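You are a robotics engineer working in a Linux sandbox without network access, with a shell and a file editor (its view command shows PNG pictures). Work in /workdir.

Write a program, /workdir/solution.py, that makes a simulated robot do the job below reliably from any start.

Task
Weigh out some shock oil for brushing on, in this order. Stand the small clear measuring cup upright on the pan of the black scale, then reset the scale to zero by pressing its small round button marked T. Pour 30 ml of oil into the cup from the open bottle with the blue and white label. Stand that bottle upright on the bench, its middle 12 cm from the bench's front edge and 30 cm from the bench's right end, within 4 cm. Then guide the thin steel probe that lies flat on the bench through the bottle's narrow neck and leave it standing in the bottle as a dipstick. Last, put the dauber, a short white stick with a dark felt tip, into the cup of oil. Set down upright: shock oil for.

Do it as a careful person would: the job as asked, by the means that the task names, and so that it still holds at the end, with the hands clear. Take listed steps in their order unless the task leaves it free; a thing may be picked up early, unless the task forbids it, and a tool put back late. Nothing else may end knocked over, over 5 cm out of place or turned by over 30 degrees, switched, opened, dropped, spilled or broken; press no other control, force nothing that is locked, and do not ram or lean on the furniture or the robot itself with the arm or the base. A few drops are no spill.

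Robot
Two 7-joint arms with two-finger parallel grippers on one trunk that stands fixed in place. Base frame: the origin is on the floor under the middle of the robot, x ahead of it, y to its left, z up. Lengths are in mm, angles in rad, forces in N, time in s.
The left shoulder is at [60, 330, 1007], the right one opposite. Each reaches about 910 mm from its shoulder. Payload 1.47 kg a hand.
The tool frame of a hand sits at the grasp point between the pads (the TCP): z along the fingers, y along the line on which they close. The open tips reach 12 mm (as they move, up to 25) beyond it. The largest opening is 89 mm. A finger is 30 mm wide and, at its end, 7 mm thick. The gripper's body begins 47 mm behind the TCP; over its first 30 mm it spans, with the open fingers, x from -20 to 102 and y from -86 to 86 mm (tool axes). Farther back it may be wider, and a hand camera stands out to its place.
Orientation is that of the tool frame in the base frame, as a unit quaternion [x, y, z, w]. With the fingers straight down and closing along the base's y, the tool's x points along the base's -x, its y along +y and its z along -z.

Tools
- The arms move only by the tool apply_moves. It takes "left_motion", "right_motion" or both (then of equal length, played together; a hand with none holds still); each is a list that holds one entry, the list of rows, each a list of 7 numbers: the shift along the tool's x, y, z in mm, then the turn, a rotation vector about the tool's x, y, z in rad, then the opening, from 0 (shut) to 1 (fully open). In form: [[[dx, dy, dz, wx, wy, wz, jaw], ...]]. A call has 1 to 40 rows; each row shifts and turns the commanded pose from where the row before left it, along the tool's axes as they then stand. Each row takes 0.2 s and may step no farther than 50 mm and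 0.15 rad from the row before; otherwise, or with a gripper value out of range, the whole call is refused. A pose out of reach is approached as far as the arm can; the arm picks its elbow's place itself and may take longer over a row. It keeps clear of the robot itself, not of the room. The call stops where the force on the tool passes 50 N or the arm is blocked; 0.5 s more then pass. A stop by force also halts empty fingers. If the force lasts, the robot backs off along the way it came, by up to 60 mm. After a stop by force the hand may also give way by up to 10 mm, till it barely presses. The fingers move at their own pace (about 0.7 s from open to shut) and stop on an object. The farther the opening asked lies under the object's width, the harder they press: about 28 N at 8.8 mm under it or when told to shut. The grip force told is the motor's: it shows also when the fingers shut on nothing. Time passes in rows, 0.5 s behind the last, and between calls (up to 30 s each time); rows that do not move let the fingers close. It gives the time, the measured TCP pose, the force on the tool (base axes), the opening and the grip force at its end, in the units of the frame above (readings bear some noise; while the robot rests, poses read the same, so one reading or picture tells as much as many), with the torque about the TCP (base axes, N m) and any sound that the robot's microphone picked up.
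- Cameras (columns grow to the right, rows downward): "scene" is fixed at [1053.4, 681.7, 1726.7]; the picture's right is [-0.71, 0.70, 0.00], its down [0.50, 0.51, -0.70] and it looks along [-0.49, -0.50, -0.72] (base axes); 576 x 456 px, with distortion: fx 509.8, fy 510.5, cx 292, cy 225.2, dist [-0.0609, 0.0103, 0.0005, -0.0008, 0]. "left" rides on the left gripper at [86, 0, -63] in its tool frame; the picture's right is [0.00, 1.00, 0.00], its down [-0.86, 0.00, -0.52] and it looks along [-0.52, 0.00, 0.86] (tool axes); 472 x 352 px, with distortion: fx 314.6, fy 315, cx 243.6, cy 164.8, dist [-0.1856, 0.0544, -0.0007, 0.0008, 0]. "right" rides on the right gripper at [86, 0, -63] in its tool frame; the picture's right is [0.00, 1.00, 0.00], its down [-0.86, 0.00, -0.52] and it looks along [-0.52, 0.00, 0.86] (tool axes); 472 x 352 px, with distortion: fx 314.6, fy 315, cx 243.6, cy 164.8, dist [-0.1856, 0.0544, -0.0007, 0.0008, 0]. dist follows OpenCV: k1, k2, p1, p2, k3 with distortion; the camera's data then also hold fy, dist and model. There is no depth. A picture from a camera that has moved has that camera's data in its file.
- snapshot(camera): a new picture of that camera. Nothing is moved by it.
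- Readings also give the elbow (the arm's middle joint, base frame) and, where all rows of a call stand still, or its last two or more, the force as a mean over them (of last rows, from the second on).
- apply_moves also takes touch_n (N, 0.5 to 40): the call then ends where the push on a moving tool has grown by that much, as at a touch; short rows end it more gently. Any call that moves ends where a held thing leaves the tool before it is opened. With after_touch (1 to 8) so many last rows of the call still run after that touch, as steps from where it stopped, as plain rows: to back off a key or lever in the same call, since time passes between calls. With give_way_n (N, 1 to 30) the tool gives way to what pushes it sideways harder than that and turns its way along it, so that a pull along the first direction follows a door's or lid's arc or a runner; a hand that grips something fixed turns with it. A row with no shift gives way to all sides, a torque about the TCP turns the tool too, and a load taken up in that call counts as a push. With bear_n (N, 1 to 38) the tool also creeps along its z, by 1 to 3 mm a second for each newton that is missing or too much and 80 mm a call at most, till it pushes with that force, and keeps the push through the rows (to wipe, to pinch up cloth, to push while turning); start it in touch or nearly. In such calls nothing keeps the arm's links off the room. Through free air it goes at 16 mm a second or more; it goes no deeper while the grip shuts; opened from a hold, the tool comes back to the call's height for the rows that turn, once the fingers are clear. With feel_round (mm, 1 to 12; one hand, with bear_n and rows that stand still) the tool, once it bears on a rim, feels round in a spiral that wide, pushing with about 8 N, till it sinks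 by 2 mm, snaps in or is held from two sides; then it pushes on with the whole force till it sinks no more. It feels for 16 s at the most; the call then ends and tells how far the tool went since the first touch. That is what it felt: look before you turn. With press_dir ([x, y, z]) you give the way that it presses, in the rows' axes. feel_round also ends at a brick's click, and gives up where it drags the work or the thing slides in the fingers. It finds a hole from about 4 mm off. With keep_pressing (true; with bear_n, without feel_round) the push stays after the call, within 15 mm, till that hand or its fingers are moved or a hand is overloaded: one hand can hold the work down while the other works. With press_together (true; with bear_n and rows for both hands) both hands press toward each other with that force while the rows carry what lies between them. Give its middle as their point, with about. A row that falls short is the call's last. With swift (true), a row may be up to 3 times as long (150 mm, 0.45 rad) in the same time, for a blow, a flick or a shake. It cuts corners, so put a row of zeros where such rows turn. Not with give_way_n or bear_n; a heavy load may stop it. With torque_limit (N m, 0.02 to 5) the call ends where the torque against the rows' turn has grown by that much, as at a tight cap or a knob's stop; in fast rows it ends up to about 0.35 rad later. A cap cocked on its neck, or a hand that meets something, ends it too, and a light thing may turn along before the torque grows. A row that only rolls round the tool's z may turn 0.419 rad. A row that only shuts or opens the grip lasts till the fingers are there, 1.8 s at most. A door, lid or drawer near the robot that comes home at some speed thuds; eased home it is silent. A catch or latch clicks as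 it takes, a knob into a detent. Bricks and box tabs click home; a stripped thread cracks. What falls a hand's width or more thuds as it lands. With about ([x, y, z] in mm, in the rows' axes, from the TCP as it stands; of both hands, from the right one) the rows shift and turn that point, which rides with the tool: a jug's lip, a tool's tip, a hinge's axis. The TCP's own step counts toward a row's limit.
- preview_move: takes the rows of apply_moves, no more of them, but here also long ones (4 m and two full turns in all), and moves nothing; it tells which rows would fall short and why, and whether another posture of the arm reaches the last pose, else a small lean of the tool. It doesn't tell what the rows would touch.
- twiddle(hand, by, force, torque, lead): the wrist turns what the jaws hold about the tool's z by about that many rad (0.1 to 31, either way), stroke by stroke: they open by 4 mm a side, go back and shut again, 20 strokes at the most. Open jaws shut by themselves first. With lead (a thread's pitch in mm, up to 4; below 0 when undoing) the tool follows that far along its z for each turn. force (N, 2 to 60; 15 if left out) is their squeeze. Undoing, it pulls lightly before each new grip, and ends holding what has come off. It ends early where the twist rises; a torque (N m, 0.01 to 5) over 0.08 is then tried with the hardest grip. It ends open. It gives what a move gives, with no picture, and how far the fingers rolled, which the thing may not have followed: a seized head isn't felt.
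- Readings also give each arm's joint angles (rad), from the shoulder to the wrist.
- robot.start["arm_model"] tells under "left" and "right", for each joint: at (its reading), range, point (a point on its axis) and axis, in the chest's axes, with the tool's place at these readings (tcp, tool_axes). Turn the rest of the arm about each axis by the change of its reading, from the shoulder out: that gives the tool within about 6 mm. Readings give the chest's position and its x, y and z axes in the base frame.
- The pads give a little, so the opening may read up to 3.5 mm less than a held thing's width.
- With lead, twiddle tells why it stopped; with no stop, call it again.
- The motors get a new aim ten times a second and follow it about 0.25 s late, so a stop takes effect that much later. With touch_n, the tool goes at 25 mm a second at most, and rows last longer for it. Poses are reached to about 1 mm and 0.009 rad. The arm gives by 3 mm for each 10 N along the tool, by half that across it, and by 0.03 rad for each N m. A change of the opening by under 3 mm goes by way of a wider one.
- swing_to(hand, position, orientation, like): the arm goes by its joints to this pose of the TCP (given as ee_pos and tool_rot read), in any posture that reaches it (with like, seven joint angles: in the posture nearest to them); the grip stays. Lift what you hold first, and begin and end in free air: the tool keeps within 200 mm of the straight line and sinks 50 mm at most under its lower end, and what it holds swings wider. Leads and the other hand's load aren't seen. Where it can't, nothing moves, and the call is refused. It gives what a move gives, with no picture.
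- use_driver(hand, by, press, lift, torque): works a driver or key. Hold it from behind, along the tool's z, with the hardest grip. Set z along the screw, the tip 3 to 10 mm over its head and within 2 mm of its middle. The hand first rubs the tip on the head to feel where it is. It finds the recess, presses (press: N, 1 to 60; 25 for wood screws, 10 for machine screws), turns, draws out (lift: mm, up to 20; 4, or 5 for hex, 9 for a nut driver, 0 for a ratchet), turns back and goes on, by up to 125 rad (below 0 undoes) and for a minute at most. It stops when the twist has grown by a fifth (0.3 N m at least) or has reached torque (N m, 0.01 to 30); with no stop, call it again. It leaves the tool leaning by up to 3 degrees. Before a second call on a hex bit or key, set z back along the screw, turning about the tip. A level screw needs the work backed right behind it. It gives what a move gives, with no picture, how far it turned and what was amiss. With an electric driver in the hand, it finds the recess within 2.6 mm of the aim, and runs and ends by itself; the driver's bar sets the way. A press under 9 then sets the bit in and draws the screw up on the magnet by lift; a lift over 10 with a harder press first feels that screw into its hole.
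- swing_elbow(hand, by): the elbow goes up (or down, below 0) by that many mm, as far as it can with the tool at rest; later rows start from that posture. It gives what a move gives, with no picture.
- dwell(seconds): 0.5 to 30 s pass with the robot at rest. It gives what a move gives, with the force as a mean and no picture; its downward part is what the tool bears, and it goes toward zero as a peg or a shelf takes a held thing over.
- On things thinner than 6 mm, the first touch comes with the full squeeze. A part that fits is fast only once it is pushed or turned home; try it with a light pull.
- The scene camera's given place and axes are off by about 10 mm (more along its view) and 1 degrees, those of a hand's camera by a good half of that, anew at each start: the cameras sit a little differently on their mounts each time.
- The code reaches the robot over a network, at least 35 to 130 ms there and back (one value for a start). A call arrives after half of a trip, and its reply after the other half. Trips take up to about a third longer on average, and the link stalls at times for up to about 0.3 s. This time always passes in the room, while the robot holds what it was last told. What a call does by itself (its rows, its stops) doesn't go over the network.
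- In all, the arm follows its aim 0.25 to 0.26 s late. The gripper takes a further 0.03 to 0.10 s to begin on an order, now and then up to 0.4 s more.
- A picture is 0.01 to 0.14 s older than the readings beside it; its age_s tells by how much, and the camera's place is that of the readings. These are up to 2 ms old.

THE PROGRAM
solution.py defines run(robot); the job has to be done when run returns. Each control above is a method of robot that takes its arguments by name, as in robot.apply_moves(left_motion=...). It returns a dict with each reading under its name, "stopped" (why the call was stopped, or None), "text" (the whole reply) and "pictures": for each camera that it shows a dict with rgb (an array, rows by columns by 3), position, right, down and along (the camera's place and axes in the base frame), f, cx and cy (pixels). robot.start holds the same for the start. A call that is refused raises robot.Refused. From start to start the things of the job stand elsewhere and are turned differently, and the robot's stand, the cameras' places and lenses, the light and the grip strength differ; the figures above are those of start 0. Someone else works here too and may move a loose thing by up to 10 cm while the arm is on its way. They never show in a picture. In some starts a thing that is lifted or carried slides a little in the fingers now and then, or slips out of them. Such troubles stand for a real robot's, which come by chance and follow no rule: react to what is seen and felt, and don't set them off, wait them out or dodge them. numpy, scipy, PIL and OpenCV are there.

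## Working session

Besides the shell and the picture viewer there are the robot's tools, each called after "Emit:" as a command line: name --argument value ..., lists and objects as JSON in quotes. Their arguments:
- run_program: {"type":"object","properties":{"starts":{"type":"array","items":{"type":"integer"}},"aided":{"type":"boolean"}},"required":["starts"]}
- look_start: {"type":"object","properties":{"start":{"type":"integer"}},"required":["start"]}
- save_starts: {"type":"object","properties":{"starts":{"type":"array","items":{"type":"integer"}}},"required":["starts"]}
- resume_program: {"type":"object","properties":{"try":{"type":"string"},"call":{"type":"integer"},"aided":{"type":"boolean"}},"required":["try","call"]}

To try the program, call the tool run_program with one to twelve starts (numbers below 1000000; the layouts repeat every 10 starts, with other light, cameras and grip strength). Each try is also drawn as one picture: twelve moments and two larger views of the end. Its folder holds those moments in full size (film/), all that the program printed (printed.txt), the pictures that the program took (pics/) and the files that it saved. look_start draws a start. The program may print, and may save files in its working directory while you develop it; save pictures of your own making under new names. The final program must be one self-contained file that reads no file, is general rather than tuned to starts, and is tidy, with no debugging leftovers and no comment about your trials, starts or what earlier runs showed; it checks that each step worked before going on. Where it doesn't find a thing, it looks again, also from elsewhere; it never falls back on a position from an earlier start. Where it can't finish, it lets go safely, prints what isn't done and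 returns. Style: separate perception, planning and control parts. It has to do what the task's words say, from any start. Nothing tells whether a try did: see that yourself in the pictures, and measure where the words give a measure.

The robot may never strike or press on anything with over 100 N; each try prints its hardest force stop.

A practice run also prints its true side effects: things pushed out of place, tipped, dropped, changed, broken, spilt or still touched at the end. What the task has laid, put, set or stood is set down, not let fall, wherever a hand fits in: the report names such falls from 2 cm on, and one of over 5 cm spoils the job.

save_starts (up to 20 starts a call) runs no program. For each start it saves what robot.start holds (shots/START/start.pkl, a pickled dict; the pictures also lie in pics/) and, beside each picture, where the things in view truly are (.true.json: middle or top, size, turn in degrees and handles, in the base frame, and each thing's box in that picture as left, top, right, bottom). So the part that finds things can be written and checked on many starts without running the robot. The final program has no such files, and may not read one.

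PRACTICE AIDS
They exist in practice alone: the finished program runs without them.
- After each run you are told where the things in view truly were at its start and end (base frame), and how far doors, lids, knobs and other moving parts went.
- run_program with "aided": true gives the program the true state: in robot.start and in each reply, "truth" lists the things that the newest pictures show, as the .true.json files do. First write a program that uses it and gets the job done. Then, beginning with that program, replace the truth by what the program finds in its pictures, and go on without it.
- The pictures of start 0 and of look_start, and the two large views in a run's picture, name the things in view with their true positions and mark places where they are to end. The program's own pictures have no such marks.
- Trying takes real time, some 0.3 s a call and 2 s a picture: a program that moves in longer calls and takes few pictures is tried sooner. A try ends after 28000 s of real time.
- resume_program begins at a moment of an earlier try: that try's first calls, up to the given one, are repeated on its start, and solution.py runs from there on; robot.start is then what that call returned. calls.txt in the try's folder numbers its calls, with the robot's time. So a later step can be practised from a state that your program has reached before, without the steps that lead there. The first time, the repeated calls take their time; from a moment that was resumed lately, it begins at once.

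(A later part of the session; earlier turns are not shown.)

```bash
cd /workdir/dev; cat src/22_scale.py src/23_digits.py src/30_plan.py
```

```text
# ======================================================================================
# Perception: the scale
# ======================================================================================

DISPLAY_SIDES = np.array([[1.0, 0, 0], [-1, 0, 0], [0, 1, 0], [0, -1, 0]])  # outward normals


@dataclass
class Sighting:
    """The scale's display in one view: its rough frame and points on its border."""
    view: View
    frame: np.ndarray
    pixels: np.ndarray
    normals: np.ndarray  # of the side that each pixel lies on, in the scale's frame


def trace_display(view, frame):
    """Find the bright-to-dark border of the display near where `frame` puts it."""
    along = np.cross(UP, DISPLAY_SIDES)
    half = np.append(DISPLAY_SIZE / 2, 0)
    border = (DISPLAY_SIDES * half)[:, None] + np.linspace(-0.85, 0.85, 13)[:, None] * (along * half)[:, None]
    border, normals = border.reshape(-1, 3), np.repeat(DISPLAY_SIDES, 13, axis=0)
    pixels = view.project(carry(frame, border))
    tangents = unit(view.project(carry(frame, border + np.cross(UP, normals))) - pixels)
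    across = tangents[:, ::-1] * [1, -1]
    across *= np.sign(np.sum(across * (view.project(carry(frame, border + normals)) - pixels), 1))[:, None]
    offsets = np.linspace(-5, 5, 101)
    lines = pixels[:, None] + offsets[:, None] * across[:, None]
    profiles = look_up(view.rgb[..., 1], lines)
    fall = -ndimage.gaussian_filter1d(profiles, 7, axis=1, order=1)
    steepest = fall[:, 20:-20].argmax(axis=1) + 20
    rows = np.arange(len(lines))
    crisp = ((profiles[rows, steepest - 20] > 1.6 * profiles[rows, steepest + 20])
             & (np.abs(steepest - 50) < 29) & view.shows(carry(frame, border + 3 * normals)[None])[0])
    return Sighting(view, frame, lines[rows, steepest][crisp], normals[crisp])


def find_display(view, heights):
    """Look for a bright, level rectangle of the display's shape, at a height within `heights`."""
    smooth = cv2.GaussianBlur(view.rgb, (0, 0), 0.8)
    green, others = smooth[..., 1], smooth[..., [0, 2]].max(axis=2)
    masks = [(green > level) & (green > tint * others) for level in (90, 125, 160) for tint in (0.93, 1.02)]
    best = None
    for mask in masks:
        for contour in cv2.findContours(mask.astype(np.uint8), cv2.RETR_LIST, cv2.CHAIN_APPROX_NONE)[0]:
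            frame = display_frame(view, cv2.convexHull(contour), heights) if cv2.contourArea(contour) > 90 else None
            if frame is not None:
                sighting = trace_display(view, frame)
                if len(sighting.pixels) >= 36 and (best is None or len(sighting.pixels) > len(best.pixels)):
                    best = sighting
    return best


def display_frame(view, hull, heights):
    """The scale's frame if the outline `hull` can be that of its display, else None."""
    if view.rays(hull)[:, 2].max() > -0.25:
        return None
    outline = view.on_level(hull, np.mean(heights))[:, :2].astype(np.float32)
    middle, sides, degrees = cv2.minAreaRect(outline)
    if cv2.contourArea(outline) < 0.88 * sides[0] * sides[1] or not 2.15 < max(sides) / min(sides) < 2.95:
        return None
    margin = 0.5 * view.pixel_size(np.append(middle, np.mean(heights)))
    place = view.eye + (np.append(middle, np.mean(heights)) - view.eye) * DISPLAY_SIZE[1] / (max(sides) + margin)
    if not heights[0] < place[2] < heights[1]:
        return None
    yaw = np.radians(degrees + (90 if sides[0] > sides[1] else 0))
    frames = [make_pose(place, turn(angle * UP)) for angle in (yaw, yaw + np.pi)]
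    beside = [view.sample(view.rgb, level_grid(frame, np.arange(32, 50, 3), np.arange(-60, 61, 10)))
              for frame in frames]
    tints = [np.mean(yellowness(patch)) for patch in beside]
    return frames[np.argmin(tints)] if min(tints) < 0.2 else None


def fit_scale(sightings, frame, mount=None):
    """Fit the scale's frame to the sightings of one camera.

    Without a `mount` that camera's mount is fitted as well; with one, the height of `frame` is kept.
    Returns the frame, the mount and the misfit in pixels.
    """
    def unpack(values):
        height = values[3] if mount is None else frame[2, 3]
        scale = make_pose([*values[:2], height], turn(values[2] / 100 * UP))
        return scale, values[5:] * [1, 1, 1, 0.01, 0.01, 0.01] if mount is None else mount

    def misfits(values):
        scale, trial = unpack(values)
        errors = [values[4:5] / 2, values[5:] / 30]
        for sighting in sightings:
            view = sighting.view
            view.remount(trial)
            local = carry(np.linalg.inv(scale), view.on_level(sighting.pixels, scale[2, 3]))
            beyond = np.sum(local * sighting.normals, 1) - np.abs(sighting.normals[:, :2]) @ DISPLAY_SIZE / 2
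            errors.append(beyond / view.pixel_size(scale[:3, 3]) - values[4])
        return np.concatenate(errors)

    guess = [*frame[:2, 3], 100 * bearing(frame[:3, 0]), frame[2, 3], 0] + [0] * (6 if mount is None else 0)
    result = least_squares(misfits, guess, loss="soft_l1", f_scale=0.3)
    return *unpack(result.x), np.percentile(np.abs(misfits(result.x)), 80)



# ======================================================================================
# Perception: the scale's reading
# ======================================================================================

GLYPH_ART = """
....::::.... .....::..... ....::::.... ....::::.... .......::... ..::::::::..
..:+####+... ...:+##+.... ..:+#####:.. ..:+#####:.. ......+##+.. .:########+.
..+#######.. ..+#####.... .:########:. .:########:. .....+####.. .+########:.
.:##+..+##:. .+##+###.... .+##+..+##+. .+##:..+##+. ....:####+.. .+##:.......
.+##:..:##+. .:+::###.... .+#+...:###. .+#+...:##+. ....+#+##+.. .+##:.......
.###....###. .....###.... .......:##+. .......:##+. ...:#+:###.. .+##:.:.....
.###....###. .....###.... .......+##+. ......:+##:. ..:##:.+##.. .+#######:..
.##+....+##. .....###.... ......+###.. ....+###+:.. ..+#+..##+.. .+########:.
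.##+....+##. .....###.... .....+###:.. ....+###+:.. .:#+...##+.. .+##+::+###.
.###....###. .....###.... ....+##+:... .....:+###:. :##:...##+.. ........###:
.###....###. .....###.... ...+##+..... ........###. +##++++###+: ........+##:
.+##....##+. .....###.... ..+##+...... .:::....+##: +########### ..:.....+##:
.+##:..:##+. .....###.... .+##+....... :###...:###. :++++++###+: :###...:###:
.:###++###:. .::++###+++. :####++++++. .####++###+. .......###.. .+###:+###+.
..:######:.. .+#########: :##########. .:#######+:. .......###.. .:#######+..
...:+##+:... .:+++++++++: .++++++++++. ...++##+:... .......:+:.. ...:+##+:...

.....:::.... .::::::::::. ....::::.... ....:::..... ............ ............
...+#####:.. .##########. ..:######:.. ..:#####+... ............ ............
..+#######:. .##########. .:########:. .:########.. ............ ............
.:###:.+##+. .......:##+. .+##:..:###. .###+..+##+. ............ ............
.+##:...::.. .......+##:. .###....###. .###...:###. ..:+##+.:++: ............
.###........ ......:##+.. .+##:..:##+. :##+....###. .:######+##: ............
.##+:++++... ......###... .:##+::+##:. :###....###: .###+.:+###: ............
:#########:. .....+##:... ..:######:.. .###:..:###: :###....###: ............
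:####+:###+. .....###.... ..+######+.. .+###++####: :##+....+##: ...++++++...
:###:...###. ....+##:.... .+##:..:##+. ..+########: +##+....+##: ...######...
.###....+##: ....###..... :##+....+##: ...:++:.+##. :##+....+##: ...######...
.###....+##: ...:##+..... :##+....+##: ........###. :##+....+##: ............
.+##:..:###. ...+##:..... :###....###: .:++...:##+. :###...:###: ............
.:###+:###+. ...+##:..... .+##+::+###. .+##+:+###.. .+###::####: ............
..:######+.. ...###:..... .:########:. ..#######:.. .:#####+###: ............
...:+##+:... ...:++...... ...++##++... ...+###+:... ...+++:.+##: ............
"""  # the display's letters, one sign for each square mm
GLYPH_ORDER = "0123456789g-"
DIGIT_PITCH, MINUS_PITCH, UNIT_PITCH = 11.9, 9.5, 18.5  # from the middle of a letter to that of the next
READINGS = range(-60, 100)


@functools.cache
def display_patterns():
    """The ink of each possible reading, at 2 pixels per mm and in three degrees of blur."""
    glyphs = [[[".:+#".index(sign) for sign in row] for row in glyph]
              for block in GLYPH_ART.strip().split("\n\n") for glyph in zip(*map(str.split, block.splitlines()))]
    glyphs = dict(zip(GLYPH_ORDER, np.float32(glyphs)))
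    patterns = []
    for number in READINGS:
        pitches = [MINUS_PITCH if sign == "-" else DIGIT_PITCH for sign in str(number)[:-1]] + [UNIT_PITCH]
        middles = np.cumsum([0] + pitches) - sum(pitches) / 2 - 0.5 + 1.2 * (number < 0)
        ink = sum(cv2.warpAffine(glyphs[sign], np.float32([[2, 0, 2 * middle + 40.5], [0, 2, 0.5]]), (104, 32))
                  for sign, middle in zip(f"{number}g", middles))
        blurred = np.array([cv2.GaussianBlur(ink, (0, 0), blur).ravel() for blur in (0.5, 1.4, 2.4)])
        patterns.append(unit(blurred - blurred.mean(axis=1, keepdims=True)))
    return np.float32(patterns)


def read_display(view, frame):
    """The grams that the display shows, or None if they cannot be read for sure."""
    points = level_grid(frame, np.arange(11.25, -10, -0.5), np.arange(27.25, -27.5, -0.5))
    grey = view.sample(view.rgb[..., 1], points)
    paper = cv2.GaussianBlur(cv2.morphologyEx(grey, cv2.MORPH_CLOSE, np.ones((15, 15))), (0, 0), 2)
    ink = 1 - grey / (paper + 1)
    shifts = np.array([ink[row:row + 32, column:column + 104].ravel() for row in range(5) for column in range(7)])
    shifts = unit(shifts - shifts.mean(axis=1, keepdims=True) + 1e-9)
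    misfits = 1 - (display_patterns() @ shifts.T).max(axis=(1, 2))
    best, second = np.argsort(misfits)[:2]
    return READINGS[best] if misfits[best] < min(0.15, 0.8 * misfits[second]) else None
# ======================================================================================
# Planning: the arms and the room
# ======================================================================================

class Chain:
    """Kinematics of one arm, from the model that the robot hands out."""

    EASE = np.array([0, 0, 0.4, 0, 0.15, 0, 0.01])  # pull of each joint towards zero
    MARGIN = np.array([0.4] * 6 + [0.14])           # liked distance from each joint's ends

    def __init__(self, model, chest):
        self.points = carry(chest, model["point"])
        self.axes = unit(np.array(model["axis"]) @ chest[:3, :3].T)
        self.at = np.array(model["at"])
        self.low, self.high = np.array(model["range"]).T
        self.tool = chest @ make_pose(model["tcp"], np.array(model["tool_axes"]).T)
        self.shoulder = self.points[0]

    def forward(self, joints):
        """The tool's pose, and a point on and the direction of each joint's axis."""
        rotation, shift = np.eye(3), np.zeros(3)
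        points, axes = np.empty((7, 3)), np.empty((7, 3))
        for i, change in enumerate(joints - self.at):
            points[i], axes[i] = rotation @ self.points[i] + shift, rotation @ self.axes[i]
            rotation = rotation @ turn(self.axes[i] * change)
            shift = points[i] - rotation @ self.points[i]
        return make_pose(shift, rotation) @ self.tool, points, axes

    def solve(self, pose, joints, rounds=10, easing=0):
        """Joint angles for `pose` by the least motion from `joints`, as the arm finds them, or None."""
        for i in range(rounds + easing):
            tool, points, axes = self.forward(joints)
            error = np.r_[(pose[:3, 3] - tool[:3, 3]) / 300, cv2.Rodrigues(pose[:3, :3] @ tool[:3, :3].T)[0].ravel()]
            size = np.linalg.norm(error)
            if size < 3e-3 and i >= easing:
                return joints
            jacobian = np.vstack([np.cross(axes, tool[:3, 3] - points).T / 300, axes.T])
            inverse = jacobian.T @ np.linalg.inv(jacobian @ jacobian.T + (1e-4 + 0.05 * size) * np.eye(6))
            step = inverse @ error
            if i < easing:
                step += self.easing_step(joints, np.linalg.svd(jacobian)[2][-1])
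            joints = np.clip(joints + step / max(1.0, 2 * np.abs(step).max()), self.low, self.high)
        return None

    def easing_step(self, joints, free):
        """A step along `free`, which leaves the tool in place, to less twist and away from the joints' ends."""
        excess = joints - np.clip(joints, self.low + self.MARGIN, self.high - self.MARGIN)
        pull, stiffness = self.EASE * joints + 20 * excess, self.EASE + 20 * (excess != 0)
        return free * np.clip(-0.6 * (free @ pull) / (free ** 2 @ stiffness + 0.05), -0.25, 0.25)

    def easy_postures(self, pose):
        """Joint angles for `pose` with the elbow up and the wrist little twisted: none, one, or one each way round."""
        seed = np.array([0, 0.2, 0, 1.8, 0, 0, 0])
        seed[0] = bearing(pose[:3, 3] - 150 * pose[:3, 2] - self.shoulder) * np.sign(self.axes[0][2])
        for joint, angles in ((5, np.linspace(-1.2, 1.6, 5)), (6, np.linspace(-2.8, 2.8, 7))):
            tries = [np.where(np.arange(7) == joint, angle, seed) for angle in angles]
            column = 2 if joint == 5 else 0
            seed = max(tries, key=lambda joints: self.forward(joints)[0][:3, column] @ pose[:3, column])
        seeds = [seed] + [seed * [1, 1, 1, 1, 1, 1, -1]] * int(abs(seed[6]) > 2.7)
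        postures = [self.solve(pose, seed, easing=16) for seed in seeds]
        return [joints for joints in postures if joints is not None]

    def slack(self, joints):
        """1 if the arm is well away from its joints' ends and from full stretch, down to 0 if it is there."""
        ends = np.minimum(joints - self.low, self.high - joints) / self.MARGIN
        return min(1.0, ends.min(), (joints[3] - 0.5) / 0.5)

    @staticmethod
    def is_folded(joints):
        """True if the wrist bends the hand's camera nearer to the forearm than a swing allows."""
        return -joints[5] * np.cos(joints[6]) > 0.9

    def balls(self, joints):
        """Forearm and wrist as balls (x, y, z, radius) in the base frame."""
        _, points, axes = self.forward(joints)
        forearm = np.linspace(points[3], points[5], 6)
        wrist = points[5] + np.outer([-55, 0, 55], axes[5])
        return np.vstack([np.c_[forearm, np.full(6, 60)], np.c_[wrist, np.full(3, 50)]])


def box_distance(local, half):
    beyond = np.abs(local) - half
    return np.linalg.norm(np.maximum(beyond, 0), axis=1) + np.minimum(beyond.max(axis=1), 0)


class Room:
    """What is known of the bench and the things on it."""

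    def __init__(self, scale):
        self.scale = scale
        self.bench = None  # frame at the front right corner of the bench top: x inwards, y to the left
        self.things = {}  # Thing -> pose, for the things that no hand holds
        self.clutter = BOTTLE.height  # height kept free everywhere; lowered once the things are found

    @property
    def top(self):
        return self.scale[2, 3] - SCALE_HEIGHT

    def work_area(self, step):
        """A grid on the part of the bench top where the things may be."""
        return level_grid(self.scale, np.arange(-50.0, 330, step), np.arange(-490.0, 680, step)) - SCALE_HEIGHT * UP

    def by_scale(self, points):
        return (points - self.scale[:3, 3]) @ self.scale[:3, :3]

    def grounded(self, points):
        """The points, put down on the scale or on the bench."""
        on_scale = np.all(np.abs(self.by_scale(points) - SCALE_MIDDLE)[..., :2] < SCALE_HALF[:2], axis=-1)
        return points * [1, 1, 0] + (self.top + SCALE_HEIGHT * on_scale)[..., None] * UP

    def distance(self, points, skip, clutter):
        """Distance of each point from the nearest obstacle."""
        local = self.by_scale(points)
        above = points[:, 2] - self.top - clutter
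        if self.bench is not None:
            in_front = (self.bench[:3, 3] - points) @ self.bench[:3, 0] - 10
            above = np.where(in_front > 0, np.hypot(in_front, np.maximum(above, 0)), above)
        spans = [above, box_distance(local - SCALE_MIDDLE, SCALE_HALF),
                 box_distance(local - [1000 + CROWDED_FROM, 0, 0], [1000, 2000, 140])]
        spans += [thing.distance(pose, points) for thing, pose in self.things.items() if thing not in skip]
        return np.min(spans, axis=0)


class Cloud:
    """An obstacle made of balls."""

    def __init__(self, balls):
        self.radii, self.tree = np.append(balls[:, 3], 0), cKDTree(balls[:, :3])

    def distance(self, points):
        spans, nearest = self.tree.query(points, k=4, distance_upper_bound=200)
        return (spans - self.radii[nearest]).min(axis=1)


@dataclass
class Load:
    thing: Thing
    pose: np.ndarray    # of the thing in the tool frame
    origin: np.ndarray  # the pose that it was taken from

    def tool_pose(self, pose):
        """Where the tool must be for the thing to be at `pose`."""
        return pose @ np.linalg.inv(self.pose)


@dataclass
class Way:
    """Straight moves through `corners`, as simulated."""
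    corners: list
    first_joints: np.ndarray
    joints: np.ndarray
    clearance: float
    slack: float
    pour: "Pour" = None  # if the way is that of a pour

    @property
    def merit(self):
        return min(self.clearance, 20) / 20 + self.slack


@dataclass(frozen=True)
class Mover:
    """Checks the moves of one arm while the other one rests."""
    chain: Chain
    room: Room
    other: Cloud
    gap: float
    load: Load
    clutter: float
    skip: tuple = ()  # things that the hand may come close to
    into: tuple = ()  # things that only the load may come close to

    def but(self, **changes):
        return replace(self, **changes)

    def balls(self, pose, joints):
        """Hand, arm and load as balls in the base frame."""
        hand = hand_balls(round(self.gap))
        balls = [np.c_[carry(pose, hand[:, :3]), hand[:, 3]]]
        if joints is not None:
            balls.append(self.chain.balls(joints))
        if self.load is not None:
            balls.append(np.pad(carry(pose @ self.load.pose, self.load.thing.skin()), ((0, 0), (0, 1))))
        return np.vstack(balls)

    def clearance(self, pose, joints):
        """Least distance from the room and, less a margin, from the other arm."""
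        balls = self.balls(pose, joints)
        own = len(balls) - (len(self.load.thing.skin()) if self.load else 0)
        sparse = np.vstack([balls[::7], balls[balls[:, 3] > 20]])
        spans = [self.room.distance(balls[:own, :3], self.skip, self.clutter) - balls[:own, 3],
                 self.other.distance(sparse[:, :3]) - sparse[:, 3] - 20]
        if self.load:
            spans.append(self.room.distance(balls[own:, :3], self.skip + self.into, self.clutter))
        return np.concatenate(spans).min()

    def follow(self, joints, start, corners, least=-np.inf):
        """The way through `corners`, or None if the arm cannot keep to it with `least` clearance."""
        first_joints, clearance, slack = joints, np.inf, np.inf
        for before, goal in zip([start] + corners, corners):
            for pose in steps_between(before, goal, 20, 0.09):
                previous, joints = joints, self.chain.solve(pose, joints)
                if joints is None or np.abs(joints - previous).max() > 0.4:
                    return None
                clearance = min(clearance, self.clearance(pose, joints))
                slack = min(slack, self.chain.slack(joints))
                if clearance < least:
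                    return None
        return Way(corners, first_joints, joints, clearance, slack)

    def easy_ways(self, corners, least):
        """The clear ways through `corners` that begin at the first one in an easy posture."""
        if self.clearance(corners[0], None) < least:
            return []
        ways = [self.follow(joints, corners[0], corners, least) for joints in self.chain.easy_postures(corners[0])]
        return [way for way in ways if way and way.slack > 0.25]

    def route(self, joints, start, goal):
        """The lowest clear way to `goal`, or None."""
        wanted = min(22, self.clearance(start, joints) - 1.5, max(self.clearance(goal, None) - 1.5, 3))
        ends = np.array([start[2, 3], goal[2, 3]])
        lifts = [(0, 0)] + [ends.max() + rise - ends for rise in (0, 30, 60, 100, 150)] + [(80, 0), (0, 80)]
        for lift in lifts:
            corners = [shifted(pose, rise * UP) for pose, rise in zip((start, goal), lift) if rise > 1] + [goal]
            way = self.follow(joints, start, corners, wanted)
            if way and way.slack > min(0.2, self.chain.slack(joints) - 0.05):
                return way
        return None

    def swept(self, joints, corners):
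        """Balls that fill the space which arm, hand and load take at `corners`."""
        postures = itertools.accumulate(corners, lambda angles, pose: self.chain.solve(pose, angles, 30), initial=joints)
        return np.vstack([self.balls(pose, angles) for pose, angles in zip(corners, list(postures)[1:])])

    def can_swing(self, joints, goal_joints):
        """True if the move by the joints stays clear of everything and within what the robot allows."""
        between = np.linspace(joints, goal_joints, 16)
        poses = [self.chain.forward(angles)[0] for angles in between]
        path = np.array(poses)[:, :3, 3]
        bulge = cKDTree(np.linspace(path[0], path[-1], 50)).query(path)[0].max()
        sag = path[[0, -1], 2].min() - path[:, 2].min()
        return (bulge < 180 and sag < 40 and not any(map(Chain.is_folded, between))
                and all(clearance > 45 for clearance in map(self.clearance, poses, between)))

    def ways_out(self, joints, pose):
        """Straight ways from `pose` to places in free air where a swing can begin or end, the shortest first."""
        home = -heading(bearing(pose[:3, 3] - self.chain.shoulder))
        least = min(20, self.clearance(pose, joints) - 1.5)
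        changes = itertools.product((200, 270), (0, 110), (0, 0.4, -0.4, 0.8))
        for height, back, dip in sorted(changes, key=lambda change: np.abs(change) @ [1, 0.8, 150]):
            out = shifted(pose, max(20, self.room.top + height - pose[2, 3]) * UP + back * home)
            way = self.follow(joints, pose, [out @ make_pose(np.zeros(3), turn([0, -dip, 0]))], least)
            if way and way.slack > min(0.2, self.chain.slack(joints) - 0.05) and not Chain.is_folded(way.joints):
                yield way

    def sees(self, eye, targets):
        """True if neither the other arm nor a thing is between `eye` and the targets."""
        lines = np.linspace(eye[None], targets + 30 * unit(eye - targets), 30).reshape(-1, 3)
        spans = [thing.distance(pose, lines) for thing, pose in self.room.things.items() if thing not in self.skip]
        return np.min(spans + [self.other.distance(lines) - 4]) > 2
```

```bash
cd /workdir/dev; cat src/32_steps.py src/40_control.py
```

```text
# ======================================================================================
# Planning: travel, looks, grasps, set-downs and the pour
# ======================================================================================

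@dataclass
class Swing:
    """A move by the joints."""
    pose: np.ndarray
    joints: np.ndarray


def plan_travel(mover, joints, start, way):
    """Ways and swings that bring the arm to the beginning of `way`, able to go along it, or None."""
    goal = way.corners[0]
    stays_upright = mover.load is not None and mover.load.thing in (CUP, BOTTLE)
    direct = mover.route(joints, start, goal)
    onward = direct and mover.follow(direct.joints, goal, way.corners)
    straight = [direct] if onward and onward.slack > 0.2 else None
    if stays_upright or straight and np.abs(direct.joints - way.first_joints).max() < 0.45:
        return straight
    for count in (1, 4, 16):
        rises, descents = (list(itertools.islice(mover.ways_out(*end), count))
                           for end in ((joints, start), (way.first_joints, goal)))
        for rise, descent in itertools.product(rises, descents):
            if mover.can_swing(rise.joints, descent.joints):
                return [rise, Swing(descent.corners[0], descent.joints), replace(way, corners=[goal])]
    return straight


@dataclass(frozen=True)
class Look:
    """A wish for a picture. Angles are degrees; the yaw counts from the arm's own direction."""
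    yaw: float
    pitch: float
    distance: float
    roll: float = 0.0
    spot: tuple = (0.0, -0.15)  # where the target is to show: tangents to the right and down


def plan_looks(mover, camera, target, wish, spread):
    """Places from which `camera` sees the points `target + spread`, the nearest to `wish` first."""
    outward = bearing(target - mover.chain.shoulder)
    changes = itertools.product((0, -15, 15, -30, 30, -50, 50), (0, 12, -10, 25), (0, 35, 70, 120))
    for yaw, pitch, farther in sorted(changes, key=lambda change: np.abs(change) @ [1, 1.1, 0.45]):
        axes = tool_axes(outward + np.radians(wish.yaw + yaw), *np.radians([wish.pitch + pitch, wish.roll]))
        sight = carry(camera, (wish.distance + farther) * unit([*wish.spot, 1]))
        pose = make_pose(target - axes @ sight, axes)
        if mover.sees(carry(pose, camera[:3, 3]), target + spread):
            yield from mover.easy_ways([pose], least=22)


@dataclass(frozen=True)
class Grip:
    """How a thing is taken."""
    height: float   # on the thing's axis
    pad: tuple      # the point of the tool frame that is put there
    pitches: tuple  # degrees, the best first
    gap: float      # for the approach
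    opening: float  # asked for while holding
    width: float    # that the fingers read while holding
    release: float  # opening that sets the thing free


GRIPS = {
    CUP: Grip(47, (0, 0, 0), (65, 75, 55, 85), 76, 42, 48, 70),
    BOTTLE: Grip(46, (0, 0, 0), (27, 35, 45), 80, 20, 35, 70),
    DAUBER: Grip(60, (-7, 0, 18.5), (68, 58, 78, 48), 50, 0, 9.5, 30),
    PROBE: Grip(122, (0, 0, 22), (90,), 34, 0, 6, 30),
}
LIFT = 45.0  # how far a thing is raised before it is carried off


def best_first(rated):
    return [choice for _, choice in sorted(rated, key=lambda entry: entry[0])]


def approach_start(grasp, room):
    """Where the hand waits, above all things, before it goes down to `grasp`."""
    dip = min(np.pi / 2, np.arcsin(-np.clip(grasp[2, 2], -1, 1)) + np.radians(25))
    rise = room.top + BOTTLE.height + 50 - grasp[2, 3]
    return shifted(grasp, max(rise, 50) * (UP - heading(bearing(grasp[:3, 2])) / np.tan(dip)))


def grasp_pose(thing, pose, yaw, degrees):
    grip, axes = GRIPS[thing], tool_axes(yaw, np.radians(degrees))
    return make_pose(carry(pose, grip.height * UP) - axes @ grip.pad, axes)


def plan_grasps(mover, thing, plan_onward):
    """Clear ways down to grasps, the best first, from which the arm can go on as `plan_onward` wants."""
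    pose, grip = mover.room.things[thing], GRIPS[thing]
    reaching = mover.but(gap=grip.gap, clutter=-30 if thing is PROBE else 0, skip=(thing,))
    if thing is PROBE:  # across the handle, with the camera at its end
        yaws = [(bearing(pose[:3, 2]) + askew, 2 * abs(askew)) for askew in np.radians([0, -4, 4, -8, 8])]
    else:
        outward = bearing(pose[:3, 3] - mover.chain.shoulder)
        yaws = [(outward + aside, 0.15 * aside ** 2) for aside in np.radians(np.arange(-105, 106, 15))]
    rated = []
    for rank, pitch in enumerate(grip.pitches):
        held = centred(np.linalg.inv(grasp_pose(thing, pose, yaws[0][0], pitch)) @ pose)
        loaded = mover.but(gap=grip.width, load=Load(thing, held, pose), skip=(thing,))
        onward = plan_onward(loaded)[:6]
        for yaw, against in yaws if onward else ():
            grasp = grasp_pose(thing, pose, yaw, pitch)
            for way in reaching.easy_ways([approach_start(grasp, mover.room), grasp], least=4):
                cost = 0.12 * rank + against + 0.2 * abs(way.joints[2]) - way.merit - onward[0].slack
                rated.append((cost, (way, loaded, onward)))
    for way, loaded, onward in best_first(rated):
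        lifted = shifted(way.corners[-1], LIFT * UP)
        lift = loaded.follow(way.joints, way.corners[-1], [lifted])
        if lift and any(plan_travel(loaded, lift.joints, lifted, each) for each in onward):
            yield way


def centred(pose):
    """A thing's pose in the tool frame once the pads have closed on it: its axis lies midway between them."""
    axis = unit(pose[:3, 2] * [1, 0, 1])
    return make_pose(pose[:3, 3] * [1, 0, 1], np.column_stack([np.cross([0, 1, 0], axis), [0, 1, 0], axis]))


def upright(load, foot, yaw):
    """Tool pose that holds the load upright on `foot`, with the hand turned to `yaw`."""
    pose = load.tool_pose(np.eye(4))
    return make_pose(foot, turn((yaw - tool_yaw(pose)) * UP)) @ pose


def plan_set_downs(mover, foot, hover, into=()):
    """Clear ways on which the load goes down by `hover` to `foot` and the hand withdraws, the best first."""
    outward = bearing(foot - mover.chain.shoulder)
    favoured = -1.3 * np.sign(mover.chain.shoulder[1]) if mover.load.thing is PROBE else 0  # from the side
    below = mover.but(load=None, gap=GRIPS[mover.load.thing].release, clutter=0, skip=mover.skip + into)
    rated = []
    for aside in np.radians(np.arange(-90, 91, 15)):
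        goal = upright(mover.load, foot, outward + aside)
        for way in below.easy_ways([shifted(goal, hover * UP), goal, withdrawn(goal, mover.room)], least=4):
            rated.append((0.3 * (aside - favoured) ** 2 - way.merit, way))
    return best_first(rated)


def withdrawn(pose, room):
    """Where the open hand goes when it has let go at `pose`."""
    return shifted(pose, -60 * pose[:3, 2]) if pose[2, 2] > -0.2 else approach_start(pose, room)


def plan_presses(mover, button):
    """Clear ways on which the shut fingers come straight down to just above `button`, the best first."""
    outward = bearing(button - mover.chain.shoulder)
    rated = []
    for aside in np.radians(np.arange(-60, 61, 15)):
        close = make_pose(button + (finger_reach(0) + 5) * UP, tool_axes(outward + aside, np.pi / 2))
        for way in mover.but(gap=0, clutter=0).easy_ways([shifted(close, 70 * UP), close], least=4):
            rated.append((0.15 * aside ** 2 - way.merit, way))
    return best_first(rated)


@dataclass(frozen=True)
class Pour:
    """The bottle tilts towards `azimuth`, from an upright pose with the hand turned to `yaw`."""
    azimuth: float
    yaw: float

    STEEPEST = 104.0  # degrees of tilt

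    def pose(self, load, cup, degrees):
        """Tool pose that holds the bottle's lip over the cup."""
        tilt, forward = np.radians(degrees), heading(self.azimuth)
        above = np.interp(degrees, (0, 20, 40, 55, 70, 85, 100), (92, 80, 62, 40, 22, 15, 11))
        short = np.interp(degrees, (0, 20, 40, 55, 70, 100), (58, 42, 26, 14, 9, 6))
        lip = cup[:3, 3] + (CUP.height + above) * UP - short * forward
        standing = upright(load, -BOTTLE.height * UP - BOTTLE.radius(BOTTLE.height) * forward, self.yaw)
        return make_pose(lip, turn(tilt * np.cross(UP, forward))) @ standing

    def sweep(self, load, cup, first=0.0, last=STEEPEST, step=8.0):
        count = int(np.ceil(abs(last - first) / step)) + 1
        return [self.pose(load, cup, degrees) for degrees in np.linspace(first, last, count)]


def plan_pours(mover):
    """Clear ways through a whole pour, the best first."""
    cup = mover.room.things[CUP]
    outward = bearing(cup[:3, 3] - mover.chain.shoulder)
    inward = -np.sign(mover.chain.shoulder[1])
    rated = []
    for aside, across in itertools.product(np.radians([-20, -5, 10, 25, 40, 55]), np.radians([30, 45, 60, 75])):
        pour = Pour(outward + inward * (aside + across), outward + inward * aside)
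        for way in mover.but(into=(CUP,), clutter=10).easy_ways(pour.sweep(mover.load, cup), least=10):
            rated.append((0.2 * (aside - 0.5) ** 2 + 0.4 * (across - 0.9) ** 2 - way.merit, replace(way, pour=pour)))
    return best_first(rated)


# ======================================================================================
# Control: one arm
# ======================================================================================

class Arm:
    """One arm: its readings, its commanded pose and its moves."""

    def __init__(self, robot, side, readings):
        self.robot, self.side, self.readings = robot, side, readings
        chest = make_pose(readings["chest position"], np.array(readings["chest axes"]).T)
        self.chain = Chain(readings["arm_model"][side], chest)
        self.camera = np.linalg.inv(self.pose) @ View(readings["pictures"][side]).pose  # in the tool frame
        self.mount = np.zeros(6)
        self.aim = self.pose
        self.opening = FULL_GAP
        self.load = None

    @property
    def pose(self):
        rotation = Rotation.from_quat(self.readings[self.side + "_tool_rot"]).as_matrix()
        return make_pose(self.readings[self.side + "_ee_pos"], rotation)

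    @property
    def joints(self):
        return np.array(self.readings[self.side + "_joint angles"])

    @property
    def gap(self):
        return self.readings[self.side + "_finger_gap"]

    def balls(self):
        hand = hand_balls(round(self.gap))
        return np.vstack([np.c_[carry(self.pose, hand[:, :3]), hand[:, 3]], self.chain.balls(self.joints)])

    def is_at(self, pose, distance=6.0, angle=0.04):
        return (np.linalg.norm(self.pose[:3, 3] - pose[:3, 3]) < distance
                and np.linalg.norm(turn_between(self.pose, pose)) < angle)

    def play(self, poses, **options):
        """One row for each pose. Returns why the arm stopped early, or None."""
        for first in range(0, len(poses), 40):
            rows = []
            for pose in poses[first:first + 40]:
                shift = self.aim[:3, :3].T @ (pose[:3, 3] - self.aim[:3, 3])
                rows.append([*shift.tolist(), *turn_between(self.aim, pose).tolist(), self.opening / FULL_GAP])
                self.aim = pose
            reply = self.robot.apply_moves(**{self.side + "_motion": [rows]}, **options)
            self.readings.update(reply)
            if reply["stopped"] or not self.is_at(self.aim):
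                self.aim = self.pose
                return reply["stopped"] or "it fell short"
        return None

    def move(self, *goals, step=45.0, angle=0.14, **options):
        """Straight moves through `goals`, with a gentle start and end."""
        poses, start = [], self.aim
        for goal in goals:
            poses += steps_between(start, goal, step, angle)
            start = goal
        first, before_last = poses[0], ([self.aim] + poses)[-2]
        poses[-1:] = [part_way(before_last, poses[-1], 0.7), poses[-1], poses[-1]]
        if len(poses) > 3:
            poses.insert(0, part_way(self.aim, first, 0.3))
        stop = self.play(poses, **options)
        if stop:
            raise Trouble(f"the {self.side} arm stopped: {stop}")

    def trim(self, goal, tolerance=0.8):
        """Take out what the arm's friction left of the way to `goal`."""
        for _ in range(2):
            error = goal[:3, 3] - self.pose[:3, 3]
            if not tolerance < np.linalg.norm(error) < 6:
                break
            self.play([shifted(self.aim, 0.7 * error)])

    def touch(self, direction, distance, force=2.5, step=1.0):
        """Creep along `direction`; True if something was met within `distance`."""
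        goal = shifted(self.aim, distance * direction)
        return self.play(steps_between(self.aim, goal, step, 1), touch_n=force) is not None

    def swing(self, pose, joints):
        """Move by the joints; False if the robot declines, or takes another posture."""
        try:
            reply = self.robot.swing_to(hand=self.side, position=pose[:3, 3].tolist(), like=joints.tolist(),
                                        orientation=Rotation.from_matrix(pose[:3, :3]).as_quat().tolist())
        except self.robot.Refused:
            return False
        self.readings.update(reply)
        self.aim = pose if self.is_at(pose) else self.pose
        if reply["stopped"]:
            raise Trouble(f"the {self.side} arm stopped: {reply['stopped']}")
        return self.is_at(pose) and np.abs(self.joints - joints).max() < 0.6

    def set_opening(self, opening):
        self.opening = float(opening)
        self.play([self.aim])

    def wait(self, seconds):
        self.readings.update(self.robot.dwell(seconds=seconds))
```

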